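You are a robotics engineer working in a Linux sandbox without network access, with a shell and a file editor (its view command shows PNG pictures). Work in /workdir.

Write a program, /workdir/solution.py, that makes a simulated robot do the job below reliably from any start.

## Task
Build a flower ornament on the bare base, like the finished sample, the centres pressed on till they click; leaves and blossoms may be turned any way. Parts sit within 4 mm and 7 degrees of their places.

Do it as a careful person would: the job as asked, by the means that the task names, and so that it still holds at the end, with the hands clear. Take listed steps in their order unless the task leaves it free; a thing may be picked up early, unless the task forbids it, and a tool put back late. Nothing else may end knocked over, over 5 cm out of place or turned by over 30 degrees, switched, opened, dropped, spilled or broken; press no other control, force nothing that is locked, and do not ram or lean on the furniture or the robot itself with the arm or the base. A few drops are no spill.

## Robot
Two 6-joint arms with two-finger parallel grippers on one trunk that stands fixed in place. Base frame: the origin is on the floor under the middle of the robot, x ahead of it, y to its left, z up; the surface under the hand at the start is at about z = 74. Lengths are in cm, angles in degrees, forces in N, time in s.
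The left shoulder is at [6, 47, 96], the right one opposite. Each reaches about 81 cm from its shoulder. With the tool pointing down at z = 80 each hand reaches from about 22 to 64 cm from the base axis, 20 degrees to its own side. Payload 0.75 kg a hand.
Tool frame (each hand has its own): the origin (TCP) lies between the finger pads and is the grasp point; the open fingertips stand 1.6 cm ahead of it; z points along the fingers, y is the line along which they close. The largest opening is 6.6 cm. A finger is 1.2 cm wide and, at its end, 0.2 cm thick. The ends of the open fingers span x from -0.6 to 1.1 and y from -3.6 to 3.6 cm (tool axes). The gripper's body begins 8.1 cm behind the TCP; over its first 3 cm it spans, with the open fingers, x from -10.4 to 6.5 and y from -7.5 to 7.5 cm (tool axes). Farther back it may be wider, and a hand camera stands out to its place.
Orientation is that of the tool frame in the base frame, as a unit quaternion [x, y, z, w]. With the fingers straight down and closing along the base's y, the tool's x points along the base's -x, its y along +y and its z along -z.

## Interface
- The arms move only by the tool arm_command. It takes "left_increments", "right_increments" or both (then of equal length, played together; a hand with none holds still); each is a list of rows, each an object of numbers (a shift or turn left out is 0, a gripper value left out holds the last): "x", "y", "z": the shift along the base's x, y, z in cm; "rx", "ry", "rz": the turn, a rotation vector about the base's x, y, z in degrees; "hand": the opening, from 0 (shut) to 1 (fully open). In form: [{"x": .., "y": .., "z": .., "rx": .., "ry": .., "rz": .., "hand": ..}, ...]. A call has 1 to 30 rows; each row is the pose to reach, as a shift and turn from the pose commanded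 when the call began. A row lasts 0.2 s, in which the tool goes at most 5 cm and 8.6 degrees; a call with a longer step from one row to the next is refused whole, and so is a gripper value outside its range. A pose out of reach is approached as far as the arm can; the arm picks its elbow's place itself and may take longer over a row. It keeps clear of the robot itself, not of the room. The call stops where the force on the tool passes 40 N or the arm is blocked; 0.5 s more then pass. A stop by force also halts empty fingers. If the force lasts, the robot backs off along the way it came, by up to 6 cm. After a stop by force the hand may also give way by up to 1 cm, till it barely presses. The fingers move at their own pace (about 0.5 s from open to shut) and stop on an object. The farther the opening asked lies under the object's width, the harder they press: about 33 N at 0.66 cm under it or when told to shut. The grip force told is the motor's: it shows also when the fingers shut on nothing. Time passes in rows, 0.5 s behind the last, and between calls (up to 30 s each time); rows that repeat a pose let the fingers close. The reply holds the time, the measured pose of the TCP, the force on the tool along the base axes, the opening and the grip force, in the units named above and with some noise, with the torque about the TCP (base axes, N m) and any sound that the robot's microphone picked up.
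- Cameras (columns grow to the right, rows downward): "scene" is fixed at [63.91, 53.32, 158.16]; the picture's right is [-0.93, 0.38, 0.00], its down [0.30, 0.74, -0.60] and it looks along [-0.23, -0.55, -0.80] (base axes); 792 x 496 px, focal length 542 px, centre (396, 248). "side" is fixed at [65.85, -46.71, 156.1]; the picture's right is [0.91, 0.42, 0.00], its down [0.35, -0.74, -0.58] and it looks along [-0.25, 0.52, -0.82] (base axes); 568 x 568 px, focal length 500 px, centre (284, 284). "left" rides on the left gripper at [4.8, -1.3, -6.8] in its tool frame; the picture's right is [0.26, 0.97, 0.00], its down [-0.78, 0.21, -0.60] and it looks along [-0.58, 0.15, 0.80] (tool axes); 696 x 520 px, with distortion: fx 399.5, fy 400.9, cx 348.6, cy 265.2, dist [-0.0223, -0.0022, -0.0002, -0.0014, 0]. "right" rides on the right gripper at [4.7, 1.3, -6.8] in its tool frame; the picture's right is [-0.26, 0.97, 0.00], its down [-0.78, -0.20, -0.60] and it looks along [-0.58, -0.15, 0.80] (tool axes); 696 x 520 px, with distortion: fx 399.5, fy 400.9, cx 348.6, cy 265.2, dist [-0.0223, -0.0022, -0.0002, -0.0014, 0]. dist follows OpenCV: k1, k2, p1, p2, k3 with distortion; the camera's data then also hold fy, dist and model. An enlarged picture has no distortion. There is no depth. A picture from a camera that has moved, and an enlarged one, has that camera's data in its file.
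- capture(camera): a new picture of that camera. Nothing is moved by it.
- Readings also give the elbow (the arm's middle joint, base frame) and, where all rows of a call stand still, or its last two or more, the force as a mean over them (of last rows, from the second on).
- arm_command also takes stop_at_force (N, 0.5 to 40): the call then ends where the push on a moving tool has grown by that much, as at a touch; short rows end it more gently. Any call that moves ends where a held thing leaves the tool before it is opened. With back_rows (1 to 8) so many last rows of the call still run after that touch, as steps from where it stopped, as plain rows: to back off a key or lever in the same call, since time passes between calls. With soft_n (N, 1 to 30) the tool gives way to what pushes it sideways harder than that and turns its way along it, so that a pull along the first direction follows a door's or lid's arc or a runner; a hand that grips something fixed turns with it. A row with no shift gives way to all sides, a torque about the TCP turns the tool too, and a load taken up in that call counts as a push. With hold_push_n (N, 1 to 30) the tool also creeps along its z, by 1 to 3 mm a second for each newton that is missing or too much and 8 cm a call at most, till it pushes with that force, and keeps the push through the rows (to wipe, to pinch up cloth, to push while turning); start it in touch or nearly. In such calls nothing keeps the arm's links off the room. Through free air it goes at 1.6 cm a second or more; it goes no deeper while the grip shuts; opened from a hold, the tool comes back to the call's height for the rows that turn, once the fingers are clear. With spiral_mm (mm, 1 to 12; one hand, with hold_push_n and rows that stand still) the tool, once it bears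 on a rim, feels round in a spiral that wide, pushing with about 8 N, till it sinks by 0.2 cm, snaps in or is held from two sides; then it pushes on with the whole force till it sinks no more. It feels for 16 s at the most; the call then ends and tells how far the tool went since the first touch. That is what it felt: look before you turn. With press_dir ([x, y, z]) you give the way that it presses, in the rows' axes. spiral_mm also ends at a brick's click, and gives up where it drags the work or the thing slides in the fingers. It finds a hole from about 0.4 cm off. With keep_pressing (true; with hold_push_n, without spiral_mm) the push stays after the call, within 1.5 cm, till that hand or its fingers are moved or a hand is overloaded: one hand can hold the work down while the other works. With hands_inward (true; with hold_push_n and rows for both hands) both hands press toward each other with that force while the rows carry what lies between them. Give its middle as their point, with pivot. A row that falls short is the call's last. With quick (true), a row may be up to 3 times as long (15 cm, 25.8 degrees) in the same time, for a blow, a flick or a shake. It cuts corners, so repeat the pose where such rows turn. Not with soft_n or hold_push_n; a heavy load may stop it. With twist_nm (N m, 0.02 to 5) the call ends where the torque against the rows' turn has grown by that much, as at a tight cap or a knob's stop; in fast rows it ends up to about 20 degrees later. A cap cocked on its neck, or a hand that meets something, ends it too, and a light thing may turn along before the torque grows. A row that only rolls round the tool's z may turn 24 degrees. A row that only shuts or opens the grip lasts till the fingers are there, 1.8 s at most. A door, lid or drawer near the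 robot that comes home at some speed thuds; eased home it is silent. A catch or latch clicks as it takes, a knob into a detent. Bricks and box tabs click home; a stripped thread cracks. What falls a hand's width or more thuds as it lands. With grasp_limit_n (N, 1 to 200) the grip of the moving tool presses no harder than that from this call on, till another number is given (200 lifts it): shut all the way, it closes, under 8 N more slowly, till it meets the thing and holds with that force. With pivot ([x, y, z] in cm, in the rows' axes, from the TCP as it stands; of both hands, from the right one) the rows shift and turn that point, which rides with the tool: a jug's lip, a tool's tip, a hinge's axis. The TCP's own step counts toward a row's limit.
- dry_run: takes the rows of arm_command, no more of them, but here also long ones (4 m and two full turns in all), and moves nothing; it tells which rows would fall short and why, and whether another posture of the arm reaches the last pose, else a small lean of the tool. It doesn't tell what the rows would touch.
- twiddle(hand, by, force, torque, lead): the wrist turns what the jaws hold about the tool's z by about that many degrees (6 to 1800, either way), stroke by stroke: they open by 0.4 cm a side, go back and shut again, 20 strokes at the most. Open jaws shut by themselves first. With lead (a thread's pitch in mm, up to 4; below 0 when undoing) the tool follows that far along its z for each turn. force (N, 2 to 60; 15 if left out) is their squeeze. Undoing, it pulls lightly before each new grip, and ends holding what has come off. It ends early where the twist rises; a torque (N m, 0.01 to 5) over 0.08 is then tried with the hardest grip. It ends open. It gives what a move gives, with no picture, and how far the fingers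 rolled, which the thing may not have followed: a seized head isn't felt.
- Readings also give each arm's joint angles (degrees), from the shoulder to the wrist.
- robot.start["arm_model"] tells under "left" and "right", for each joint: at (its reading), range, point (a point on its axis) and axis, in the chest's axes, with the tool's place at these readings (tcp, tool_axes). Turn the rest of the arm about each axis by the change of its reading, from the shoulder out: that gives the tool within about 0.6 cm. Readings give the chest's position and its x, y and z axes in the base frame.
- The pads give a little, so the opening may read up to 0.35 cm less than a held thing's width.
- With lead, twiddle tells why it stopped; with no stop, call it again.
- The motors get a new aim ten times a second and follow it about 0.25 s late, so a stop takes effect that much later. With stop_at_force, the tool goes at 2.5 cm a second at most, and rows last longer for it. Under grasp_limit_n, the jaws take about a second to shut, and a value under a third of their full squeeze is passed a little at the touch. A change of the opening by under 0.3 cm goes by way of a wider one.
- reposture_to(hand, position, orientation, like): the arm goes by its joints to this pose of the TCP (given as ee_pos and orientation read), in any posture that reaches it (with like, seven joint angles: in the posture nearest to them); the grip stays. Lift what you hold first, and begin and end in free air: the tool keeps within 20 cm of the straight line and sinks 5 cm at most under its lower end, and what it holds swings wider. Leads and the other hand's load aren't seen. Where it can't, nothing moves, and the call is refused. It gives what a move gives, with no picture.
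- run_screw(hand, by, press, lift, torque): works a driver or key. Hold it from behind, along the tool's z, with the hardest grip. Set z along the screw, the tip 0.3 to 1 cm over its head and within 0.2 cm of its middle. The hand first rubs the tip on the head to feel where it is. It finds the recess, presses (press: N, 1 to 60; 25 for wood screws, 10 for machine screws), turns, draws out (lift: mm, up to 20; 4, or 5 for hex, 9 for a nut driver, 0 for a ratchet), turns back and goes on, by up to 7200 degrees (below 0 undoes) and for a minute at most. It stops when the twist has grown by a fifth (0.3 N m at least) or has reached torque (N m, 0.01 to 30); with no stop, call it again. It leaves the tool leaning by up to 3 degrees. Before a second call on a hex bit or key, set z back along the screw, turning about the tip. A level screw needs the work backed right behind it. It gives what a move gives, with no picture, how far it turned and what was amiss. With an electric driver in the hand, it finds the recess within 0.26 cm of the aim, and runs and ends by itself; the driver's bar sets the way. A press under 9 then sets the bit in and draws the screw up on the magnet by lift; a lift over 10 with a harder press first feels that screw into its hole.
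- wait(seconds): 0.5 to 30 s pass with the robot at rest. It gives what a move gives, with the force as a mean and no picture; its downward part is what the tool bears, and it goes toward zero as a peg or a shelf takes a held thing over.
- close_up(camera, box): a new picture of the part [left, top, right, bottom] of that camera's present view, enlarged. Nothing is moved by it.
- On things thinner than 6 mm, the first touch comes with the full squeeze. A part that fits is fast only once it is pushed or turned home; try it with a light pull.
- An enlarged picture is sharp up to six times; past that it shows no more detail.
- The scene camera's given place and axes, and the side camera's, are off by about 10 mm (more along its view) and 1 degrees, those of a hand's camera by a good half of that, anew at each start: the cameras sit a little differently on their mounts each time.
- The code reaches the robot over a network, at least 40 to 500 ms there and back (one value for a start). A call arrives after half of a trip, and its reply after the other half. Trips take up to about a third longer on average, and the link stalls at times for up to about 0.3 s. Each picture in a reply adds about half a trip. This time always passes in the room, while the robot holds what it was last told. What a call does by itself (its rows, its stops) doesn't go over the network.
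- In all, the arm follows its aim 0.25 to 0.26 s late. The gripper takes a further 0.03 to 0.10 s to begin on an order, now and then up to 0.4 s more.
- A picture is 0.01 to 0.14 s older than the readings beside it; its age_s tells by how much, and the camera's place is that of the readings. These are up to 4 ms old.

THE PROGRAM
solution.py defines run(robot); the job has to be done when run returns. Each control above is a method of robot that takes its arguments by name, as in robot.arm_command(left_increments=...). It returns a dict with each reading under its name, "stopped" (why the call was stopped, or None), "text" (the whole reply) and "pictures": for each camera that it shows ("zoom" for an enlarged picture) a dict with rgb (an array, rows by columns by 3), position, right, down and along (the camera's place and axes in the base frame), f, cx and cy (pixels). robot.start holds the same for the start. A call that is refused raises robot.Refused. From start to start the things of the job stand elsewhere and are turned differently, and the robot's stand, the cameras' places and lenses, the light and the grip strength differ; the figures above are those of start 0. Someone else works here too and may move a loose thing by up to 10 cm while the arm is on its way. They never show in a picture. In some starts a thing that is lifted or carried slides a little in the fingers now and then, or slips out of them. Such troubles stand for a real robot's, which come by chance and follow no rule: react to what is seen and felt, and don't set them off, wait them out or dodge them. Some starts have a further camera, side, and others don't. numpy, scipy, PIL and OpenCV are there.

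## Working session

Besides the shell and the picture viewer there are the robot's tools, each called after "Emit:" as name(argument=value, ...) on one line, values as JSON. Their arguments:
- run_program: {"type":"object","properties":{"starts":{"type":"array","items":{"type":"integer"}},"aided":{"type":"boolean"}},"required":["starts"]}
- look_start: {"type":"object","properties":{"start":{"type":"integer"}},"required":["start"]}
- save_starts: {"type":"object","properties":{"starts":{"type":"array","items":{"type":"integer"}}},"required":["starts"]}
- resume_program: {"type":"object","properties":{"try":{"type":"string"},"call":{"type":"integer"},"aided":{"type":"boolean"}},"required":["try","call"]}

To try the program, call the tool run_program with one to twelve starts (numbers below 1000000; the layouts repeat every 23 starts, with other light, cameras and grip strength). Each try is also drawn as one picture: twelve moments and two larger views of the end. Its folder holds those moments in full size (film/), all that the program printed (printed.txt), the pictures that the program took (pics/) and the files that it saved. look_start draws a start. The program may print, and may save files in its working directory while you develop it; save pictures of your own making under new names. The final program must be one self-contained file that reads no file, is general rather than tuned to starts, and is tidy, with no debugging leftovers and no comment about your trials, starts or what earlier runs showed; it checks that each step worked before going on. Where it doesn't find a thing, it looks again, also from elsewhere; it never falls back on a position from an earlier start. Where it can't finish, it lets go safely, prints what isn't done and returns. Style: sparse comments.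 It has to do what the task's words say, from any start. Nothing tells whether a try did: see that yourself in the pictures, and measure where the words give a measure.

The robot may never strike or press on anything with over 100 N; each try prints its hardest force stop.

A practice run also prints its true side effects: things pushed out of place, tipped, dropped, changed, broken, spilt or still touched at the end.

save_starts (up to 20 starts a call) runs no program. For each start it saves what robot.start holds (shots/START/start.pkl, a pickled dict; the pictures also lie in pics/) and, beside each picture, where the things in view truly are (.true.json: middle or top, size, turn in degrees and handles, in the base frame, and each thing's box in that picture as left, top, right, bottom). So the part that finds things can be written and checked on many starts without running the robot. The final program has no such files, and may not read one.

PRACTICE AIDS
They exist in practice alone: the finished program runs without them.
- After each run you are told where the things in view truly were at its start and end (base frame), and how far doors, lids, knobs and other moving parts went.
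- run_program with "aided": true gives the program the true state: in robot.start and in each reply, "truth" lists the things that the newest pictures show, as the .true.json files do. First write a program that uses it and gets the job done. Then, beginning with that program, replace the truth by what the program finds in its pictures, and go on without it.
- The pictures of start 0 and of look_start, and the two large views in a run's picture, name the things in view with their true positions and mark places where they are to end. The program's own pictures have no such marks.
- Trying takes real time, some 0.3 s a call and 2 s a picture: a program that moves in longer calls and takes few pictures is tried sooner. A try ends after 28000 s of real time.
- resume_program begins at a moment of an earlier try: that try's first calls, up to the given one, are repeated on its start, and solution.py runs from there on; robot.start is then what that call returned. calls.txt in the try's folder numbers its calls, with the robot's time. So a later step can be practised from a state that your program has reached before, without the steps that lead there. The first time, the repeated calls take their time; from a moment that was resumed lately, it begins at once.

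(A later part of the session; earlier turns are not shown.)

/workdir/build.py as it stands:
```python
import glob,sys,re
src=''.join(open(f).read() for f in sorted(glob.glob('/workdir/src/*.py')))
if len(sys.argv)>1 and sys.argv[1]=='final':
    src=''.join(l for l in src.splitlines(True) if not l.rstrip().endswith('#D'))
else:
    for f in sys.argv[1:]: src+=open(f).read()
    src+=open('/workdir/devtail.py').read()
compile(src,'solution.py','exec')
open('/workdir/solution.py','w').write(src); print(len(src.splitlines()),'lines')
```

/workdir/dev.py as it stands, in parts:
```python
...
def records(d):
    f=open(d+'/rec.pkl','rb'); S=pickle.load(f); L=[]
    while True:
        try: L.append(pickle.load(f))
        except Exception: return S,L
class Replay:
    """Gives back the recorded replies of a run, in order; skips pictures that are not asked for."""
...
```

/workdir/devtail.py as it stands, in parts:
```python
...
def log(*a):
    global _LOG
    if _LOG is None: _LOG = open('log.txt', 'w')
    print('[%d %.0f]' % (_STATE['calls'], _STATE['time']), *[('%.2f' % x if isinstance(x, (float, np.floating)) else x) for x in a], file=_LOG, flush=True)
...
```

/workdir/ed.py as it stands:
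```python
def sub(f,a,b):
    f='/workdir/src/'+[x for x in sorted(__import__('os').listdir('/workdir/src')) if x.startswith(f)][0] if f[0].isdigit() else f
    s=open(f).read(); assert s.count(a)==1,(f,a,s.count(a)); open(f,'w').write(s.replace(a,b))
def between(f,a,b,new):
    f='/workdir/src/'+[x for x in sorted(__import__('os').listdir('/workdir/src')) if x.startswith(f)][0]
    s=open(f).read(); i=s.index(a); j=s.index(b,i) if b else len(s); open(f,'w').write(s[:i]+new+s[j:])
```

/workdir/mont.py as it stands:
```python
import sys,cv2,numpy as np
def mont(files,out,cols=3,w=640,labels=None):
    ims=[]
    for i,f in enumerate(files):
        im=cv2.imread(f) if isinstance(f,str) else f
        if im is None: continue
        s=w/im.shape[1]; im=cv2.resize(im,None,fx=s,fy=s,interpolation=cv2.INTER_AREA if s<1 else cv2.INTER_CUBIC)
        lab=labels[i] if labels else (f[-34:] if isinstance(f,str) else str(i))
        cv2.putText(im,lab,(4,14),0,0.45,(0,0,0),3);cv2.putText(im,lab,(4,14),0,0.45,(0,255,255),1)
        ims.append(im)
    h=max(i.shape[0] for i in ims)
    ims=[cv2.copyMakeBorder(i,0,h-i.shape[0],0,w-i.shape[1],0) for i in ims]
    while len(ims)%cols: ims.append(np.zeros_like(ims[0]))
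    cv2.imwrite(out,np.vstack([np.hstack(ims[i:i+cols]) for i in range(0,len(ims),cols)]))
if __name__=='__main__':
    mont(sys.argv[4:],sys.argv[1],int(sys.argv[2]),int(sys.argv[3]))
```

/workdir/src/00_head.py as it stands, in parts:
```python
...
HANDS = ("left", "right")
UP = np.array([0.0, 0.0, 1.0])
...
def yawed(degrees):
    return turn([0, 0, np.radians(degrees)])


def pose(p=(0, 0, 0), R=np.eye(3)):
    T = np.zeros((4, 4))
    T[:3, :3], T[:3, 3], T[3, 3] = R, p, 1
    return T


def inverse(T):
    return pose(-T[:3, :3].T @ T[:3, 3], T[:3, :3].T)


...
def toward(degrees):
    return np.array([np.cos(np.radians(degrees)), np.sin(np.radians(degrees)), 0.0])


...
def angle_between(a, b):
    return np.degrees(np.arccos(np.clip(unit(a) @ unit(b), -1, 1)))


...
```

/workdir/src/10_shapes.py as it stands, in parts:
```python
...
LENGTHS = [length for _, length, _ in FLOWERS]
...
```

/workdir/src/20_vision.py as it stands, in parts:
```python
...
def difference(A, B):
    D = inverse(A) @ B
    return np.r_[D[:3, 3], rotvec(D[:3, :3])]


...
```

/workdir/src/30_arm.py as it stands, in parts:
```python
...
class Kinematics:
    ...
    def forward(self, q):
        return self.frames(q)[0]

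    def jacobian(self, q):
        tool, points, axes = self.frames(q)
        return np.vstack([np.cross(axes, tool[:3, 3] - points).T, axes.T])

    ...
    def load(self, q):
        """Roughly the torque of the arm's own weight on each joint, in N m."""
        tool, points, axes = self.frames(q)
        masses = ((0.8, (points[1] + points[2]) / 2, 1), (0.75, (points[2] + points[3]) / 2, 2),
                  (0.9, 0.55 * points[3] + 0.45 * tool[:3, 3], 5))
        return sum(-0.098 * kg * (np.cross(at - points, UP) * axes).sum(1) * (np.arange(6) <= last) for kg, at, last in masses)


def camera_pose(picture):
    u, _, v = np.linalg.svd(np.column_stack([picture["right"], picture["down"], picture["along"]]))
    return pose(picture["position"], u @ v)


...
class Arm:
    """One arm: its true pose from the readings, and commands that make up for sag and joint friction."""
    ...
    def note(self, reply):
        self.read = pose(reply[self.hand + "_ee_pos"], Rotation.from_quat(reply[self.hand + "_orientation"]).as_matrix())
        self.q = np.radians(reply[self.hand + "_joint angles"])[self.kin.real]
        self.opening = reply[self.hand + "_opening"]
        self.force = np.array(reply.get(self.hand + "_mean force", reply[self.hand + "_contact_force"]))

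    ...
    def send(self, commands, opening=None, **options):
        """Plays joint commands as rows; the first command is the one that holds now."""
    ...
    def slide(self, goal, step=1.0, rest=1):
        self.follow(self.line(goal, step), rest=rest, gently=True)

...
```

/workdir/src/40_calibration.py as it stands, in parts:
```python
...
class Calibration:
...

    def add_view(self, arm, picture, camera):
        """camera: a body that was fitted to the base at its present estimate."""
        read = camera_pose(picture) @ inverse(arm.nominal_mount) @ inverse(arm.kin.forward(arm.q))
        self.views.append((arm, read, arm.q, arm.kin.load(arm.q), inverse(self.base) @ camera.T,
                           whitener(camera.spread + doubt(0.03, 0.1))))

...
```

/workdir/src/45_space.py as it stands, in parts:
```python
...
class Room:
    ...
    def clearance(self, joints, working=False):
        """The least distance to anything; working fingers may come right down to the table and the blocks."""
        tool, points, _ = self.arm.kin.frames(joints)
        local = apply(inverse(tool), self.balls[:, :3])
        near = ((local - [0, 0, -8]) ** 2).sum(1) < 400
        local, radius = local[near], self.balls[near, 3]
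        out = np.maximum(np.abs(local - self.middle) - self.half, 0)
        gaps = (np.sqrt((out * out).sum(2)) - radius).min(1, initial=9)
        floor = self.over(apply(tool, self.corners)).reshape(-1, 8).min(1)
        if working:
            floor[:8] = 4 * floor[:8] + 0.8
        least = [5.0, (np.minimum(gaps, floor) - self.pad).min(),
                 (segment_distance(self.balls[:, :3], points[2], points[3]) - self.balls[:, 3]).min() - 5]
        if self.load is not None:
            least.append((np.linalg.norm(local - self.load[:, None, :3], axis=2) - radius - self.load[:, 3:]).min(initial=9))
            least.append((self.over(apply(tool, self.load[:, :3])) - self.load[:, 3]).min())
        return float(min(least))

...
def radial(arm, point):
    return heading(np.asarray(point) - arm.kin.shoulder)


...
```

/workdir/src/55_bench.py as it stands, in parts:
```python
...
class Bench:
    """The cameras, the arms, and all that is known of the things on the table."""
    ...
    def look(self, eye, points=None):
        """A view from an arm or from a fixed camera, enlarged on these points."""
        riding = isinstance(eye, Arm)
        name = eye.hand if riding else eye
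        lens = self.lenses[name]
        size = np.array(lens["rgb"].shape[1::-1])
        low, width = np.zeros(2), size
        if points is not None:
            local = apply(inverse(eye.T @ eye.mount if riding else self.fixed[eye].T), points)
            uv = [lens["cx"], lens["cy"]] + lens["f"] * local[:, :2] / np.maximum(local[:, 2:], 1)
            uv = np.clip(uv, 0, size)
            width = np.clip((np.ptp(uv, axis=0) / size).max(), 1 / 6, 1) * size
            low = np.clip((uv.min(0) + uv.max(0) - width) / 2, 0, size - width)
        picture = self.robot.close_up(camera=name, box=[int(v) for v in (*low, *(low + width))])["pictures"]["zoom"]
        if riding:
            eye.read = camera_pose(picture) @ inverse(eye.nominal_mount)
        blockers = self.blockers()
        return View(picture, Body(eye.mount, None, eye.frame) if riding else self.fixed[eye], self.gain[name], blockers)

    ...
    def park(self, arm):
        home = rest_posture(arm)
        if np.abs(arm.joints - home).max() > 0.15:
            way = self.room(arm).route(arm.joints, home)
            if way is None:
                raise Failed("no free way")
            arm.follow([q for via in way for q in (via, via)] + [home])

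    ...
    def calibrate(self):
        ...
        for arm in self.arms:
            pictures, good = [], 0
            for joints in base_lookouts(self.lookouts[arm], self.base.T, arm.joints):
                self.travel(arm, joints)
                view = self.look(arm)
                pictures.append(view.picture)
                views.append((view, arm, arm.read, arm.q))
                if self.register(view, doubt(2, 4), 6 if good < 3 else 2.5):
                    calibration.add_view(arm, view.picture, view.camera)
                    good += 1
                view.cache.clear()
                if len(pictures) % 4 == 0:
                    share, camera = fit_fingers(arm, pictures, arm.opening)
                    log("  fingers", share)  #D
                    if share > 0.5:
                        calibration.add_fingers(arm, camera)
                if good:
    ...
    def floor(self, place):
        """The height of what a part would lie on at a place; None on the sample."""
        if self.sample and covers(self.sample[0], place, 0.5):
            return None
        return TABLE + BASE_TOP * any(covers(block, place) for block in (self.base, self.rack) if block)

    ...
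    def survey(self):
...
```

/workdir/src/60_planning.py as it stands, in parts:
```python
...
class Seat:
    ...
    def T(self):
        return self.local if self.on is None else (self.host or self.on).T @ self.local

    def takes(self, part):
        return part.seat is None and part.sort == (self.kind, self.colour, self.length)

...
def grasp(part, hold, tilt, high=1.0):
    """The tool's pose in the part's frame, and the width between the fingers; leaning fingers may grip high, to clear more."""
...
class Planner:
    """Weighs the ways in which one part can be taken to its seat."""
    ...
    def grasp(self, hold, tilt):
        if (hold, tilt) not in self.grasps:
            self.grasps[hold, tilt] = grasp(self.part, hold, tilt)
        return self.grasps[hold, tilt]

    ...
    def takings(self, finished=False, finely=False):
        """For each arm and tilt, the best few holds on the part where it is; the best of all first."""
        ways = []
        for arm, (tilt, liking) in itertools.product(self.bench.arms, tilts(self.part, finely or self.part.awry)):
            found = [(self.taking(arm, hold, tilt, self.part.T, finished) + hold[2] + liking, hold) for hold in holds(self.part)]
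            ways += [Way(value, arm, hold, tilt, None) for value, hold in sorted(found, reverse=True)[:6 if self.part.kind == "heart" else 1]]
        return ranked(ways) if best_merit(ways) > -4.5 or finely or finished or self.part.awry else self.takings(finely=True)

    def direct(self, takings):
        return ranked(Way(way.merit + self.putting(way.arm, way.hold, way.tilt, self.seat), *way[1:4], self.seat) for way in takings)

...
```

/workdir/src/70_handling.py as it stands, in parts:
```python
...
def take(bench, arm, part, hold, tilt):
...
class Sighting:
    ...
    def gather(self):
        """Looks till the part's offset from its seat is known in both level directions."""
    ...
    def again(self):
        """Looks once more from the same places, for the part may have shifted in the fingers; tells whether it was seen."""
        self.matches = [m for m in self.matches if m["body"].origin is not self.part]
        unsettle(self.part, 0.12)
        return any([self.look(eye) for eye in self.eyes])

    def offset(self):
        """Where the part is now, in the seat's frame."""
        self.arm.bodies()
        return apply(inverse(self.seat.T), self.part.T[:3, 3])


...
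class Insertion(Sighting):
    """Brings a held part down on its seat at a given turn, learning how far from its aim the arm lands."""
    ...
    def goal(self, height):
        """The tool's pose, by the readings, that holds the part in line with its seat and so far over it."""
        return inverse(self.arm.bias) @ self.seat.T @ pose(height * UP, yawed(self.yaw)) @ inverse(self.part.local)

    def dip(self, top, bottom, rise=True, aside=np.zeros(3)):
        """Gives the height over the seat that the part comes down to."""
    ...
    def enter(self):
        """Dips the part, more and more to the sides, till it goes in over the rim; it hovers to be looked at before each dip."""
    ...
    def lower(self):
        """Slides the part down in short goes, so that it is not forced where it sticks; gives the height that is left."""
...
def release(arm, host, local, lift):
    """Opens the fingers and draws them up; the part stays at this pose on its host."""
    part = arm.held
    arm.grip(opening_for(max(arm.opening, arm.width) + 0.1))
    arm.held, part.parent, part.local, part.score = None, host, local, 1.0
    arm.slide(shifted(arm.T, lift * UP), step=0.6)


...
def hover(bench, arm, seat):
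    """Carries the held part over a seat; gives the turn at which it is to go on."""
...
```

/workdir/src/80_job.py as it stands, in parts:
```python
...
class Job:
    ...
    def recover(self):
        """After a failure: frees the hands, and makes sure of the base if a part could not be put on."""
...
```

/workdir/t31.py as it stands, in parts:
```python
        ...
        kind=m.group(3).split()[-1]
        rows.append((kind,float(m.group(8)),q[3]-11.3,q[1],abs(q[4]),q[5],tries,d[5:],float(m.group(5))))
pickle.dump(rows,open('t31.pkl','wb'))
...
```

```bash
cd /workdir && cat > t33.py <<'EOF'
from dev import *
for d in sorted(glob.glob('runs/025_*')):
    R=Replay(d)
    for hand in HANDS:
        arm=Arm(R,hand); D=[]
        for i in range(1,len(R.L)):
            (n0,k0,r0),(n1,k1,r1)=R.L[i-1],R.L[i]
            if n0=='arm_command' and n1=='close_up' and k1['camera']==hand and hand+'_increments' in k0:
                arm.note(r0); D.append(difference(arm.read,camera_pose(r1['pictures']['zoom'])@inverse(arm.nominal_mount))*[1,1,1,57.3,57.3,57.3])
        D=np.array(D); print(d[5:],hand,len(D),np.median(D,0),1.48*np.median(np.abs(D-np.median(D,0)),0))
print(R.start['right_orientation'],R.start['right_ee_pos'],{k:v for k,v in R.start['pictures']['right'].items() if k!='rgb'})
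print({k:v for k,v in R.L[-30][2].items() if k!='pictures' and k!='truth'})
for n,k,r in R.L:
    if n=='close_up' and k['camera']=='right': print(r['pictures']['zoom'],r.keys()); break
EOF
python3 t33.py
```

```text
025_start19 left 40 [ 0.01  0.03 -0.02 -0.03 -0.12  0.03] [0.02 0.02 0.01 0.06 0.04 0.05]
025_start19 right 121 [ 0.12  0.05 -0.02 -0.05  0.08 -0.07] [0.08 0.04 0.04 0.08 0.05 0.06]
025_start23 left 86 [ 0.   -0.03  0.01 -0.05  0.01  0.  ] [0.02 0.02 0.02 0.04 0.06 0.05]
025_start23 right 93 [-0.03 -0.01 -0.    0.03  0.07  0.01] [0.05 0.03 0.04 0.07 0.05 0.05]
025_start25 left 60 [ 0.01  0.01 -0.02 -0.06 -0.02  0.06] [0.01 0.02 0.02 0.05 0.05 0.05]
025_start25 right 79 [ 0.08  0.03 -0.02 -0.06 -0.03  0.01] [0.06 0.05 0.04 0.06 0.06 0.05]
025_start27 left 87 [-0.02 -0.    0.01 -0.01 -0.03 -0.02] [0.02 0.02 0.02 0.06 0.07 0.05]
025_start27 right 63 [-0.    0.03  0.    0.03  0.06  0.04] [0.04 0.02 0.03 0.05 0.06 0.05]
025_start30 left 46 [-0.03  0.01 -0.   -0.09  0.   -0.  ] [0.01 0.02 0.02 0.06 0.04 0.05]
025_start30 right 150 [-0.02  0.05  0.02 -0.04  0.05 -0.1 ] [0.09 0.05 0.06 0.07 0.05 0.05]
025_start32 left 69 [-0.01 -0.02  0.01  0.02 -0.   -0.01] [0.02 0.01 0.01 0.08 0.06 0.05]
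025_start32 right 125 [ 0.03 -0.08  0.03  0.01 -0.06  0.04] [0.05 0.07 0.03 0.06 0.08 0.05]
025_start34 left 68 [ 0.02 -0.01  0.   -0.15 -0.03 -0.02] [0.02 0.02 0.02 0.08 0.05 0.08]
025_start34 right 124 [ 0.09 -0.06  0.02  0.06  0.14 -0.16] [0.04 0.05 0.02 0.07 0.1  0.07]
025_start35 left 97 [ 0.03  0.02  0.02  0.02  0.   -0.01] [0.02 0.02 0.02 0.04 0.06 0.05]
025_start35 right 50 [-0.01  0.11 -0.07  0.09 -0.02 -0.06] [0.04 0.06 0.04 0.07 0.04 0.05]
025_start40 left 87 [-0.04 -0.   -0.01 -0.13  0.01  0.04] [0.02 0.02 0.02 0.06 0.08 0.06]
025_start40 right 79 [-0.04 -0.07  0.03 -0.01  0.05 -0.01] [0.05 0.06 0.02 0.06 0.07 0.05]
025_start43 left 88 [ 0.05  0.01 -0.   -0.04 -0.01  0.  ] [0.03 0.02 0.02 0.06 0.06 0.06]
025_start43 right 78 [ 0.09  0.07 -0.07  0.05  0.02 -0.02] [0.03 0.06 0.04 0.04 0.05 0.04]
025_start44 left 85 [ 0.01 -0.02  0.   -0.   -0.01  0.08] [0.03 0.02 0.01 0.06 0.06 0.05]
025_start44 right 108 [ 0.1  -0.03  0.04  0.11  0.02 -0.08] [0.07 0.1  0.03 0.05 0.05 0.04]
025_start45 left 45 [-0.01 -0.04 -0.02  0.1   0.01  0.09] [0.01 0.01 0.02 0.06 0.06 0.04]
025_start45 right 129 [ 0.04 -0.05  0.01  0.06 -0.   -0.01] [0.05 0.08 0.03 0.06 0.07 0.06]
[-0.002, 1.0, -0.006, -0.008] [34.65, -23.33, 100.39] {'position': array([ 30.03, -21.92, 107.17]), 'right': array([ 0.25,  0.97, -0.01]), 'down': array([ 0.79, -0.2 ,  0.59]), 'along': array([ 0.56, -0.16, -0.81]), 'f': 399.5, 'cx': 348.6, 'cy': 265.2, 'fy': 400.9, 'dist': array([-0.02, -0.  , -0.  , -0.  ,  0.  ]), 'model': 'radial', 'age_s': 0.019}
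{'stopped': None, 'text': "time: 1396.3\nleft_ee_pos: [22.15, 37.82, 107.27]\nleft_orientation: [0.247, 0.968, -0.023, 0.027]\nleft_contact_force: [0.3, -0.2, 0.1]\nleft_torque: [0.01, 0.0, 0.02]\nleft_opening: 3.26\nleft_grip_force: 0.1\nleft_joint angles: [27.6, -35.4, 0.0, 119.1, 1.8, 92.7, -1.0]\nleft_elbow: [-5.09, 52.73, 123.98]\nright_ee_pos: [54.35, -7.63, 87.52]\nright_orientation: [-0.281, 0.923, 0.105, 0.242]\nright_contact_force: [0.6, -0.4, 0.7]\nright_torque: [-0.02, -0.01, 0.0]\nright_opening: 2.28\nright_grip_force: 17.0\nright_joint angles: [38.9, 40.5, 0.0, 69.3, 1.2, 39.7, 4.2]\nright_elbow: [24.51, -31.57, 114.55]\nright joints allow a turn about the tool's z of: [170.0, -180.0]\nchest position: [0.01, -0.01, 96.0]\nchest axes: [[1.0, 0.0, 0.0], [0.0, 1.0, 0.0], [0.0, 0.0, 1.0]]", 'time': 1396.3, 'left_ee_pos': [22.15, 37.82, 107.27], 'left_orientation': [0.247, 0.968, -0.023, 0.027], 'left_contact_force': [0.3, -0.2, 0.1], 'left_torque': [0.01, 0.0, 0.02], 'left_opening': 3.26, 'left_grip_force': 0.1, 'left_joint angles': [27.6, -35.4, 0.0, 119.1, 1.8, 92.7, -1.0], 'left_elbow': [-5.09, 52.73, 123.98], 'right_ee_pos': [54.35, -7.63, 87.52], 'right_orientation': [-0.281, 0.923, 0.105, 0.242], 'right_contact_force': [0.6, -0.4, 0.7], 'right_torque': [-0.02, -0.01, 0.0], 'right_opening': 2.28, 'right_grip_force': 17.0, 'right_joint angles': [38.9, 40.5, 0.0, 69.3, 1.2, 39.7, 4.2], 'right_elbow': [24.51, -31.57, 114.55], "right joints allow a turn about the tool's z of": [170.0, -180.0], 'chest position': [0.01, -0.01, 96.0], 'chest axes': [[1.0, 0.0, 0.0], [0.0, 1.0, 0.0], [0.0, 0.0, 1.0]]}
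{'position': array([ 34.64, -22.96, 103.61]), 'right': array([-0.39,  0.92,  0.01]), 'down': array([0.74, 0.31, 0.6 ]), 'along': array([ 0.55,  0.24, -0.8 ]), 'f': 385.0, 'cx': 346.8, 'cy': 263.6, 'age_s': 0.031, 'rgb': None} dict_keys(['stopped', 'text', '0.96 times; it has an f, cx and cy of its own', 'truth', 'pictures'])
```

```bash
cd /workdir && cat > t34.py <<'EOF'
from dev import *
np.set_printoptions(precision=3)
for d in sorted(glob.glob('runs/025_*'))[:8]:
    R=Replay(d)
    for hand in HANDS:
        arm=Arm(R,hand); A=[];y=[];Q=[];P=[]
        for i in range(1,len(R.L)):
            (n0,k0,r0),(n1,k1,r1)=R.L[i-1],R.L[i]
            if n0=='arm_command' and n1=='close_up' and k1['camera']==hand and hand+'_increments' in k0:
                arm.note(r0); T=camera_pose(r1['pictures']['zoom'])@inverse(arm.nominal_mount)
                A.append(np.hstack([T[:3,:3],np.eye(3)])); y.append(T[:3,3]-arm.read[:3,3]); Q.append(arm.q); P.append((T[:3,3]-arm.kin.forward(arm.q)[:3,3],arm.read[:3,3]-arm.kin.forward(arm.q)[:3,3],T[:3,3]))
        y=np.array(y); A=np.vstack(A); x=np.linalg.lstsq(A,y.ravel(),rcond=None)[0]; e=(y.ravel()-A@x).reshape(-1,3); P=np.array(P)
        print(d[5:],hand,'base',y.mean(0),y.std(0),'fit',x,'res',e.std(0),'| pic-fk',P[:,0].mean(0),P[:,0].std(0),'read-fk',P[:,1].mean(0),P[:,1].std(0))
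EOF
python3 t34.py
```

```text
025_start19 left base [0.011 0.03  0.017] [0.016 0.02  0.016] fit [ 0.002  0.012 -0.028  0.011  0.013 -0.005] res [0.016 0.016 0.016] | pic-fk [0.029 0.034 0.022] [0.031 0.029 0.037] read-fk [0.018 0.004 0.005] [0.028 0.03  0.035]
025_start19 right base [-0.051 -0.072 -0.038] [0.082 0.096 0.031] fit [ 0.063  0.129 -0.061  0.032 -0.104 -0.065] res [0.016 0.015 0.025] | pic-fk [-0.035 -0.052 -0.035] [0.081 0.096 0.044] read-fk [0.016 0.02  0.003] [0.027 0.027 0.035]
025_start23 left base [-0.018 -0.016 -0.009] [0.017 0.02  0.025] fit [ 0.004 -0.013  0.006 -0.011 -0.011 -0.002] res [0.016 0.018 0.025] | pic-fk [-0.015 -0.017 -0.004] [0.028 0.025 0.042] read-fk [ 0.003 -0.001  0.005] [0.026 0.027 0.036]
025_start23 right base [0.002 0.04  0.013] [0.058 0.05  0.028] fit [-0.025 -0.103 -0.078 -0.043  0.104 -0.063] res [0.017 0.016 0.029] | pic-fk [-0.008  0.037  0.014] [0.059 0.053 0.042] read-fk [-0.01  -0.003  0.001] [0.027 0.026 0.037]
025_start25 left base [0.012 0.015 0.011] [0.019 0.02  0.018] fit [ 0.007 -0.009 -0.019  0.021  0.007  0.   ] res [0.018 0.016 0.018] | pic-fk [0.003 0.018 0.039] [0.031 0.028 0.038] read-fk [-0.009  0.003  0.027] [0.029 0.027 0.034]
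025_start25 right base [-0.031 -0.091 -0.018] [0.063 0.075 0.018] fit [ 0.017  0.1   -0.058  0.016 -0.109 -0.062] res [0.015 0.016 0.016] | pic-fk [-0.027 -0.082 -0.003] [0.065 0.077 0.033] read-fk [0.004 0.009 0.015] [0.03  0.025 0.03 ]
025_start27 left base [ 0.006 -0.021 -0.003] [0.02  0.016 0.022] fit [-0.014  0.008 -0.003 -0.001 -0.019 -0.013] res [0.018 0.015 0.022] | pic-fk [-0.003 -0.002  0.   ] [0.027 0.026 0.036] read-fk [-0.009  0.019  0.003] [0.027 0.024 0.031]
025_start27 right base [-0.034  0.042  0.001] [0.024 0.022 0.021] fit [-0.039 -0.032 -0.046 -0.057  0.058 -0.056] res [0.013 0.017 0.021] | pic-fk [-0.043  0.069  0.01 ] [0.031 0.031 0.036] read-fk [-0.009  0.027  0.009] [0.025 0.029 0.032]
025_start30 left base [ 0.02  -0.017  0.019] [0.018 0.019 0.017] fit [-0.01   0.034 -0.02  -0.005 -0.036 -0.002] res [0.015 0.014 0.017] | pic-fk [ 0.042 -0.039  0.014] [0.031 0.03  0.034] read-fk [ 0.022 -0.022 -0.005] [0.029 0.026 0.031]
025_start30 right base [-0.082  0.063 -0.007] [0.045 0.05  0.033] fit [-0.088 -0.055 -0.055 -0.127  0.051 -0.095] res [0.021 0.018 0.032] | pic-fk [-0.07   0.045 -0.026] [0.051 0.058 0.05 ] read-fk [ 0.012 -0.017 -0.019] [0.027 0.03  0.036]
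025_start32 left base [-0.013 -0.012 -0.003] [0.021 0.021 0.019] fit [-0.019 -0.016  0.02  -0.014  0.012  0.005] res [0.013 0.017 0.018] | pic-fk [-0.009 -0.022  0.009] [0.031 0.031 0.037] read-fk [ 0.004 -0.01   0.012] [0.022 0.027 0.034]
025_start32 right base [ 0.077  0.    -0.04 ] [0.058 0.058 0.025] fit [ 0.056 -0.061 -0.064  0.075  0.057 -0.074] res [0.015 0.014 0.018] | pic-fk [ 0.082 -0.01  -0.032] [0.061 0.061 0.033] read-fk [ 0.005 -0.011  0.009] [0.026 0.026 0.031]
025_start34 left base [-0.009  0.009 -0.012] [0.018 0.023 0.026] fit [ 0.012 -0.01   0.01  -0.003  0.013  0.002] res [0.016 0.023 0.026] | pic-fk [-0.03  -0.004 -0.008] [0.028 0.032 0.046] read-fk [-0.021 -0.013  0.005] [0.029 0.029 0.04 ]
025_start34 right base [ 0.059 -0.035 -0.063] [0.061 0.063 0.03 ] fit [ 0.083 -0.01  -0.065  0.089  0.018 -0.064] res [0.017 0.016 0.026] | pic-fk [ 0.042 -0.038 -0.061] [0.063 0.065 0.046] read-fk [-0.017 -0.003  0.002] [0.025 0.027 0.038]
025_start35 left base [ 0.023 -0.001 -0.031] [0.022 0.027 0.023] fit [ 0.034  0.012  0.003  0.02  -0.016 -0.012] res [0.016 0.015 0.023] | pic-fk [0.022 0.003 0.001] [0.029 0.03  0.041] read-fk [-0.001  0.004  0.032] [0.025 0.025 0.032]
025_start35 right base [-0.111  0.015  0.061] [0.045 0.041 0.019] fit [-0.127  0.04  -0.096 -0.117 -0.047 -0.08 ] res [0.016 0.018 0.014] | pic-fk [-0.104  0.019  0.095] [0.053 0.041 0.04 ] read-fk [0.007 0.004 0.034] [0.028 0.027 0.033]
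```

```bash
cd /workdir && sed -i "s/rows.append((kind,float(m.group(8)),q\[3\]-11.3,q\[1\],abs(q\[4\]),q\[5\],tries,d\[5:\],float(m.group(5))))/rows.append((kind,float(m.group(8)),q[3]-11.3,q[1],abs(q[4]),q[5],tries,d[5:],float(m.group(5)),m.group(6)))/" t31.py && python3 t31.py >/dev/null; python3 - <<'EOF'
import pickle,numpy as np
rows=pickle.load(open('/workdir/t31.pkl','rb'))
for kind in ('stem','heart','leaf','blossom','centre'):
    for h in ('left','right'):
        t=[x[6] for x in rows if x[0]==kind and x[9]==h]; print(kind,h,len(t),'%.2f'%np.mean(t),np.median(t),sorted(t)[-10:])
EOF
grep -n "camera_pose\|nominal_mount" /workdir/src/*.py
```

```text
stem left 69 4.36 3.0 [7, 8, 9, 9, 9, 9, 11, 16, 19, 26]
stem right 34 6.35 5.0 [8, 9, 9, 10, 11, 12, 12, 19, 22, 25]
heart left 6 1.50 1.0 [1, 1, 1, 1, 1, 4]
heart right 43 2.40 1.0 [3, 3, 3, 4, 4, 5, 5, 10, 10, 13]
leaf left 35 1.26 1.0 [1, 1, 1, 1, 1, 1, 1, 2, 2, 8]
leaf right 62 1.13 1.0 [1, 1, 1, 1, 2, 2, 2, 2, 3, 3]
blossom left 34 1.15 1.0 [1, 1, 1, 1, 1, 1, 1, 2, 3, 3]
blossom right 62 1.32 1.0 [2, 2, 2, 2, 2, 2, 2, 2, 2, 9]
centre left 53 1.17 1.0 [1, 1, 1, 1, 2, 2, 2, 3, 3, 3]
centre right 40 1.12 1.0 [1, 1, 1, 1, 1, 1, 1, 2, 2, 4]
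/workdir/src/30_arm.py:65:def camera_pose(picture):
/workdir/src/30_arm.py:87:        self.nominal_mount = inverse(self.read) @ camera_pose(robot.start["pictures"][hand])
/workdir/src/30_arm.py:130:        return self.nominal_mount @ moved_by(self.fix[10:])
/workdir/src/40_calibration.py:18:        read = camera_pose(picture) @ inverse(arm.nominal_mount) @ inverse(arm.kin.forward(arm.q))
/workdir/src/40_calibration.py:32:            mounts = {arm: arm.nominal_mount @ moved_by(fixes[arm][10:]) for arm in self.arms}
/workdir/src/40_calibration.py:52:    view = View(picture, Body(camera_pose(picture)), np.ones(3))
/workdir/src/40_calibration.py:73:        view.camera = Body(arm.nominal_mount @ pose([0, 0, depth]), doubt((0.5, 0.5, 1.0), 0.7))
/workdir/src/40_calibration.py:75:        view.camera.prior = arm.nominal_mount
/workdir/src/55_bench.py:17:        self.fixed = {name: Body(camera_pose(p), doubt(1.2, 1.2)) for name, p in self.lenses.items() if name not in HANDS}
/workdir/src/55_bench.py:54:            eye.read = camera_pose(picture) @ inverse(eye.nominal_mount)
```

```bash
cd /workdir && cat > t35.py <<'EOF'
from dev import *
import re
rows=[]
def vec(s): return np.array(s.split(),float)
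for d in sorted(glob.glob(sys.argv[1])):
    if not os.path.exists(d+'/log.txt') or not os.path.exists(d+'/rec.pkl'): continue
    L=open(d+'/log.txt').read().splitlines(); S,R=records(d)
    idx=[i for i,l in enumerate(L) if ' MOVE ' in l]+[len(L)]
    for a,b in zip(idx,idx[1:]):
        m=re.match(r'\[(\d+) (\d+)\] MOVE the (\S+) cm stem \[(.*?)\] (\S+) (\w+) \((.*)\) (\S+) to (.*)',L[a])
        if not m: continue
        D=[re.match(r'\[(\d+) \d+\]\s+dip (\S+) \[(.*?)\] trim \[(.*?)\] \[(.*?)\]',l) for l in L[a:b] if '  dip ' in l]
        if not D: continue
        hand=m.group(6); c=int(D[0].group(1)); q=R[c-1][2][hand+'_joint angles']
        hov=np.array([vec(x.group(3)) for x in D[1:] if x.group(2) in('0.50','0.60')]).reshape(-1,3)
        con=np.array([vec(x.group(3)) for x in D if x.group(2)=='-0.50']).reshape(-1,3)
        if len(con)==0: continue
        rows.append((d[5:],float(m.group(3)),hand,float(m.group(8)),q,hov,con))
for n in LENGTHS:
  for h in HANDS:
    r=[x for x in rows if x[1]==n and x[2]==h]
    if r: print(n,h,len(r),'tries %.1f'%np.mean([len(x[6]) for x in r]),'hover rms',np.sqrt((np.vstack([x[5] for x in r])[:,:2]**2).mean(0)),'last',np.sqrt((np.array([x[6][-1] for x in r])[:,:2]**2).mean(0)))
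for x in rows:
    if x[2]=='left' and len(x[6])>=5:
        print(x[0],x[1],x[3],np.array(x[4])[[1,3,4,5]],'hover sd',x[5][:,:2].std(0),'contacts',' '.join('(%.2f %.2f|%.2f)'%tuple(c) for c in x[6][-9:]))
EOF
python3 t35.py 'runs/02[2-5]_*'
```

```text
9.6 left 16 tries 4.1 hover rms [0.12 0.11] last [0.07 0.05]
9.6 right 9 tries 8.9 hover rms [0.11 0.14] last [0.1  0.08]
11.6 left 19 tries 4.0 hover rms [0.12 0.1 ] last [0.06 0.06]
11.6 right 6 tries 4.5 hover rms [0.09 0.12] last [0.04 0.06]
13.6 left 16 tries 6.0 hover rms [0.2  0.16] last [0.08 0.06]
13.6 right 13 tries 6.3 hover rms [0.09 0.09] last [0.05 0.08]
15.6 left 18 tries 3.6 hover rms [0.11 0.12] last [0.05 0.08]
15.6 right 6 tries 4.5 hover rms [0.12 0.1 ] last [0.05 0.07]
022_start11 11.6 38.0 [49.3 56.3 -4.8 38.3] hover sd [0.12 0.11] contacts (0.01 0.21|-0.00) (0.10 0.16|-0.09) (0.20 0.28|-0.02) (-0.01 -0.01|-0.27) (0.10 0.23|-0.02) (0.09 0.09|-0.11) (0.16 0.26|-0.01) (0.20 0.05|-0.15) (-0.04 -0.03|-0.42)
022_start12 13.6 27.0 [ 13.8 117.8  73.8  22.6] hover sd [0.31 0.29] contacts (0.11 -0.10|-0.21) (-0.18 -0.13|-0.20) (-0.47 0.32|-0.22) (-0.94 0.26|0.18) (-0.58 -0.06|-0.23) (-0.34 -0.19|-0.19) (-0.05 -0.05|-0.25) (-0.32 -0.72|2.01) (0.11 0.09|-0.37)
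022_start14 9.6 38.0 [ 36.8  83.8 -31.2  25.8] hover sd [0.11 0.13] contacts (0.32 0.08|-0.02) (0.23 -0.02|0.01) (0.17 0.19|-0.08) (0.09 0.11|-0.08) (0.10 0.02|-0.11) (0.15 0.15|-0.13) (-0.07 -0.06|-0.39)
022_start14 13.6 38.0 [43.1 64.6 12.6 33.6] hover sd [0.13 0.15] contacts (0.19 0.33|0.03) (0.52 0.33|0.01) (0.20 0.33|0.02) (-0.01 0.26|-0.02) (0.04 -0.02|-0.27) (0.42 0.36|0.03) (0.04 -0.04|-0.14) (0.03 0.30|0.04) (0.00 -0.04|-0.58)
022_start14 15.6 38.0 [23.1 95.5 27.7 26.2] hover sd [0.08 0.11] contacts (0.05 0.08|-0.21) (0.16 0.12|-0.11) (0.24 0.09|-0.09) (0.16 0.14|-0.10) (-0.03 0.09|-0.28)
022_start15 11.6 27.0 [26.4 93.2 10.6 35.5] hover sd [0.07 0.07] contacts (0.17 0.20|-0.07) (0.15 0.08|-0.12) (0.32 0.07|-0.04) (-0.01 0.12|-0.13) (-0.02 -0.08|-0.45)
022_start16 9.6 47.0 [ 52.2  59.9 -28.7  24.1] hover sd [0.11 0.08] contacts (0.09 0.09|-0.11) (0.07 0.11|-0.07) (0.09 0.12|-0.07) (0.10 0.12|-0.09) (0.13 0.01|-0.07) (0.23 0.18|-0.09) (-0.01 0.28|0.01) (0.17 -0.03|-0.04) (0.04 0.01|-0.29)
022_start16 13.6 55.0 [59.  41.8 -5.5 24.3] hover sd [0.12 0.07] contacts (0.18 -0.01|-0.06) (0.18 0.22|-0.07) (0.18 0.04|-0.16) (-0.05 -0.02|-0.18) (0.24 0.09|-0.13) (0.16 0.17|-0.09) (-0.01 -0.06|-0.46)
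022_start17 9.6 47.0 [51.5 59.9 14.1 24.5] hover sd [0.17 0.15] contacts (0.25 0.17|-0.04) (0.26 0.01|-0.02) (0.06 0.23|0.01) (0.16 0.22|-0.02) (0.08 0.11|-0.12) (0.16 0.28|-0.05) (-0.11 -0.05|-0.55)
022_start20 11.6 27.0 [ 39.9  69.9 -27.5  54.6] hover sd [0.07 0.07] contacts (0.01 0.13|-0.09) (0.18 0.32|0.05) (0.08 0.08|-0.09) (0.04 0.11|-0.08) (-0.04 -0.07|-0.40)
022_start20 13.6 55.0 [ 54.5  51.3 -25.7  20.1] hover sd [0.08 0.09] contacts (0.07 0.10|-0.09) (0.10 0.12|-0.03) (0.17 0.02|-0.10) (0.16 0.32|0.04) (0.07 0.04|-0.10) (0.45 0.33|0.03) (-0.04 0.05|-0.11) (0.00 -0.07|-0.44)
022_start21 9.6 47.0 [50.2 63.8 28.  20.4] hover sd [0.14 0.13] contacts (0.30 0.00|-0.01) (0.12 -0.20|-0.01) (0.21 0.03|-0.07) (0.01 0.23|-0.04) (-0.02 -0.05|-0.28) (0.23 0.24|-0.04) (-0.12 0.14|-0.03) (0.07 0.08|-0.13) (0.01 -0.08|-0.43)
022_start21 15.6 38.0 [40.  65.1 25.3 39.9] hover sd [0.12 0.12] contacts (0.16 0.22|-0.04) (0.25 0.09|-0.04) (0.37 0.29|-0.03) (0.30 -0.04|-0.05) (0.24 0.06|-0.01) (0.15 0.30|-0.03) (-0.09 -0.05|-0.32)
023_start20 9.6 63.0 [ 58.9  54.3 -74.4  50.6] hover sd [0.1  0.06] contacts (-0.04 0.11|-0.18) (-0.00 0.06|-0.15) (0.06 0.13|-0.11) (0.21 0.11|-0.08) (0.18 -0.01|-0.08) (0.19 0.15|-0.08) (-0.18 0.02|-0.45)
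025_start23 9.6 47.0 [ 52.   59.9 -33.3  27.7] hover sd [0.11 0.09] contacts (0.11 0.04|-0.07) (-0.02 0.08|-0.07) (-0.04 0.03|-0.18) (0.17 0.25|-0.03) (-0.05 -0.05|-0.27) (0.02 0.13|-0.11) (0.07 0.19|-0.12) (0.04 0.11|-0.17) (-0.03 -0.03|-0.45)
025_start23 13.6 55.0 [ 59.3  42.8 -18.5  24. ] hover sd [0.1  0.11] contacts (0.13 0.09|-0.04) (0.04 -0.00|-0.25) (0.16 0.12|0.01) (0.23 0.21|0.06) (0.23 0.13|0.12) (0.16 0.09|0.14) (0.18 -0.02|0.08) (0.32 0.21|0.18) (0.14 -0.07|0.06)
025_start27 11.6 27.0 [ 37.5  74.5 -10.9  42.8] hover sd [0.14 0.12] contacts (0.30 0.16|-0.02) (0.12 0.17|-0.08) (0.04 0.22|-0.06) (-0.05 0.37|-0.05) (-0.10 -0.07|-0.52)
025_start27 15.6 38.0 [39.8 66.8 20.6 40. ] hover sd [0.11 0.14] contacts (-0.02 0.25|-0.12) (0.10 0.06|-0.16) (0.32 0.06|-0.13) (0.07 0.29|-0.13) (0.13 0.02|-0.19) (0.01 0.33|-0.10) (0.03 -0.07|-0.48)
025_start32 15.6 38.0 [43.4 59.9 -2.  40.1] hover sd [0.07 0.1 ] contacts (0.12 0.02|-0.14) (0.16 0.20|-0.05) (0.25 0.15|-0.04) (0.28 0.10|0.04) (0.08 -0.02|-0.07) (0.03 0.41|0.02) (-0.00 -0.03|-0.46)
025_start34 11.6 38.0 [49.3 56.9 -0.8 36.9] hover sd [0.13 0.11] contacts (0.08 0.14|-0.10) (0.19 0.08|-0.07) (0.22 0.20|-0.06) (0.27 0.19|-0.09) (0.16 0.20|0.02) (0.27 0.35|0.00) (-0.11 0.24|0.03) (0.21 0.06|-0.16) (-0.01 -0.01|-0.47)
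025_start35 15.6 38.0 [29.  85.8 11.4 28.4] hover sd [0.07 0.09] contacts (-0.11 -0.03|-0.15) (-0.14 -0.15|-0.14) (-0.16 -0.25|-0.03) (-0.29 0.09|-0.06) (0.04 0.05|-0.45)
025_start40 13.6 55.0 [60.  39.   3.9 27.9] hover sd [0.1  0.11] contacts (-0.01 0.22|-0.11) (0.01 0.02|-0.12) (0.10 0.06|-0.11) (0.05 0.17|-0.18) (0.21 0.00|-0.09) (0.45 0.12|-0.20) (-0.05 -0.06|-0.09)
025_start40 15.6 38.0 [42.  61.8 22.8 43.6] hover sd [0.09 0.05] contacts (0.06 0.11|-0.17) (0.10 0.19|-0.16) (0.12 0.08|-0.18) (0.16 0.22|-0.10) (0.06 -0.04|-0.27) (0.19 0.17|-0.12) (-0.07 -0.06|-0.32)
025_start44 11.6 38.0 [35.7 81.5 31.1 28.5] hover sd [0.16 0.11] contacts (0.16 0.20|-0.13) (0.11 0.19|-0.10) (0.47 -0.09|-0.02) (-0.07 0.26|-0.02) (-0.02 -0.02|-0.42)
025_start44 15.6 38.0 [42.5 61.5  7.3 37.6] hover sd [0.17 0.15] contacts (0.21 0.30|-0.02) (0.03 0.07|-0.20) (0.28 0.06|-0.20) (0.15 0.05|-0.14) (-0.01 -0.06|-0.42)
025_start45 11.6 38.0 [46.7 60.7  2.5 35.9] hover sd [0.14 0.12] contacts (0.04 0.16|-0.03) (0.33 -0.02|-0.00) (0.01 0.12|-0.12) (0.16 0.06|-0.08) (-0.04 -0.00|-0.50)
```

```bash
cd /workdir && cp -r src old/src_025 && python3 - <<'EOF'
from ed import *
sub('55','''        if riding:
            eye.read = camera_pose(picture) @ inverse(eye.nominal_mount)
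''','')
sub('40','''    def add_view(self, arm, picture, camera):
        """camera: a body that was fitted to the base at its present estimate."""
        read = camera_pose(picture) @ inverse(arm.nominal_mount) @ inverse(arm.kin.forward(arm.q))
''','''    def add_view(self, arm, camera):
        """camera: a body that was fitted to the base at its present estimate."""
        read = arm.read @ inverse(arm.kin.forward(arm.q))
''')
sub('55','calibration.add_view(arm, view.picture, view.camera)','calibration.add_view(arm, view.camera)')
# camera shows the floor a flat side
sub('45','''        if working:
            floor[:8] = 4 * floor[:8] + 0.8
''','''        floor[-1] += 0.35  # the camera is a cube that turns a flat side down
        if working:
            floor[:8] = 4 * floor[:8] + 0.8
''')
EOF
cat > x9.py <<'EOF'


def run(robot):
    bench = Bench(robot)
    bench.survey()
    job = Job(bench)
    rng = np.random.default_rng(int(abs(robot.start["left_ee_pos"][0]) * 100))
    seats = [s for s in job.seats if s.length]
    done = 0
    for k in rng.permutation(4):
        seat = seats[k]
        part = next(p for p in bench.parts if seat.takes(p))
        planner = Planner(bench, part, seat)
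        ways = planner.direct(planner.takings())
        if not ways or done >= 2:
            continue
        done += 1
        way = ways[0]; arm = way.arm
        try:
            take(bench, arm, part, way.hold, way.tilt)
            yaw = hover(bench, arm, seat)
            ins = Insertion(bench, arm, seat, yaw); ins.gather(); rim = seat.rim
            ins.dip(seat.travel + 1.55, seat.travel + 0.65)
            log("STEM", seat, arm.hand, way.tilt, np.degrees(arm.q))
            out = toward(radial(arm, seat.T[:3, 3])); side = np.cross(UP, out)
            def rel():
                o = seat.T[:3, :3] @ ins.offset(); return np.array([o @ out, o @ side, o[2] - rim])
            for n in range(26):
                before = part.local.copy()
                ins.matches = [m for m in ins.matches if m["body"].origin is not part][-8:]
                if not ins.again(): break
                log("TURN", difference(before, part.local) * [1, 1, 1, 57, 57, 57])
                if angle_between(part.local[:3, 2], inverse(grasp(part, way.hold, way.tilt)[0])[:3, 2]) > 9: break
                ins.dip(rim + 1.25, rim + 0.5); h0 = rel(); f0 = arm.force[2]
                r = rng.choice([0.05, -0.05, -0.15, -0.25]); v = int(rng.integers(4))
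                ins.dip(rim + 0.8, rim - 0.5, aside=r * out); h1 = rel(); f1 = arm.force[2] - f0
                h2 = h1; f2 = f1
                if h1[2] > -0.33:
                    now = arm.aim; J = np.linalg.pinv(arm.kin.jacobian(arm.joints))[:, :3]
                    if v == 0: D = [-0.25 * UP, -0.5 * UP, -0.5 * UP]
                    if v == 1: D = [-0.3 * out, -0.6 * out, -0.6 * out, -0.3 * out, 0 * out, -0.15 * UP, -0.15 * UP]
                    if v == 2: D = [0.5 * (-out * np.cos(a) + side * np.sin(a)) for a in np.arange(11) * 2 * np.pi / 10] + [0 * out, -0.15 * UP, -0.15 * UP]
                    if v == 3: D = [0.7 * side, 0.7 * side, -0.7 * side, -0.7 * side, 0.6 * side - 0.4 * out, 0.6 * side - 0.4 * out, -0.6 * side - 0.5 * out, -0.6 * side - 0.5 * out, 0 * out, -0.15 * UP, -0.15 * UP]
                    arm.send([now] + [now + J @ d for d in D]); h2 = rel(); f2 = arm.force[2] - f0
                log("TRY", seat.length, arm.hand, way.tilt, r, v, h0, h1, f1, h2, f2)
                if h2[2] < -0.3:
                    arm.slide(ins.goal(rim + 0.6), step=0.4)
                ins.dip(rim + 1.4, rim + 0.6)
            if ins.enter() and ins.lower() < 1:
                release(arm, seat.host, seat.local @ pose(R=yawed(yaw)), seat.travel + 2); part.seat, seat.part = seat, part
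            else: job.recover()
        except Failed as e:
            log("FAILED", e); job.recover()
    for arm in bench.arms: bench.park(arm)
EOF
python3 build.py x9.py
```

```text
2633 lines
```

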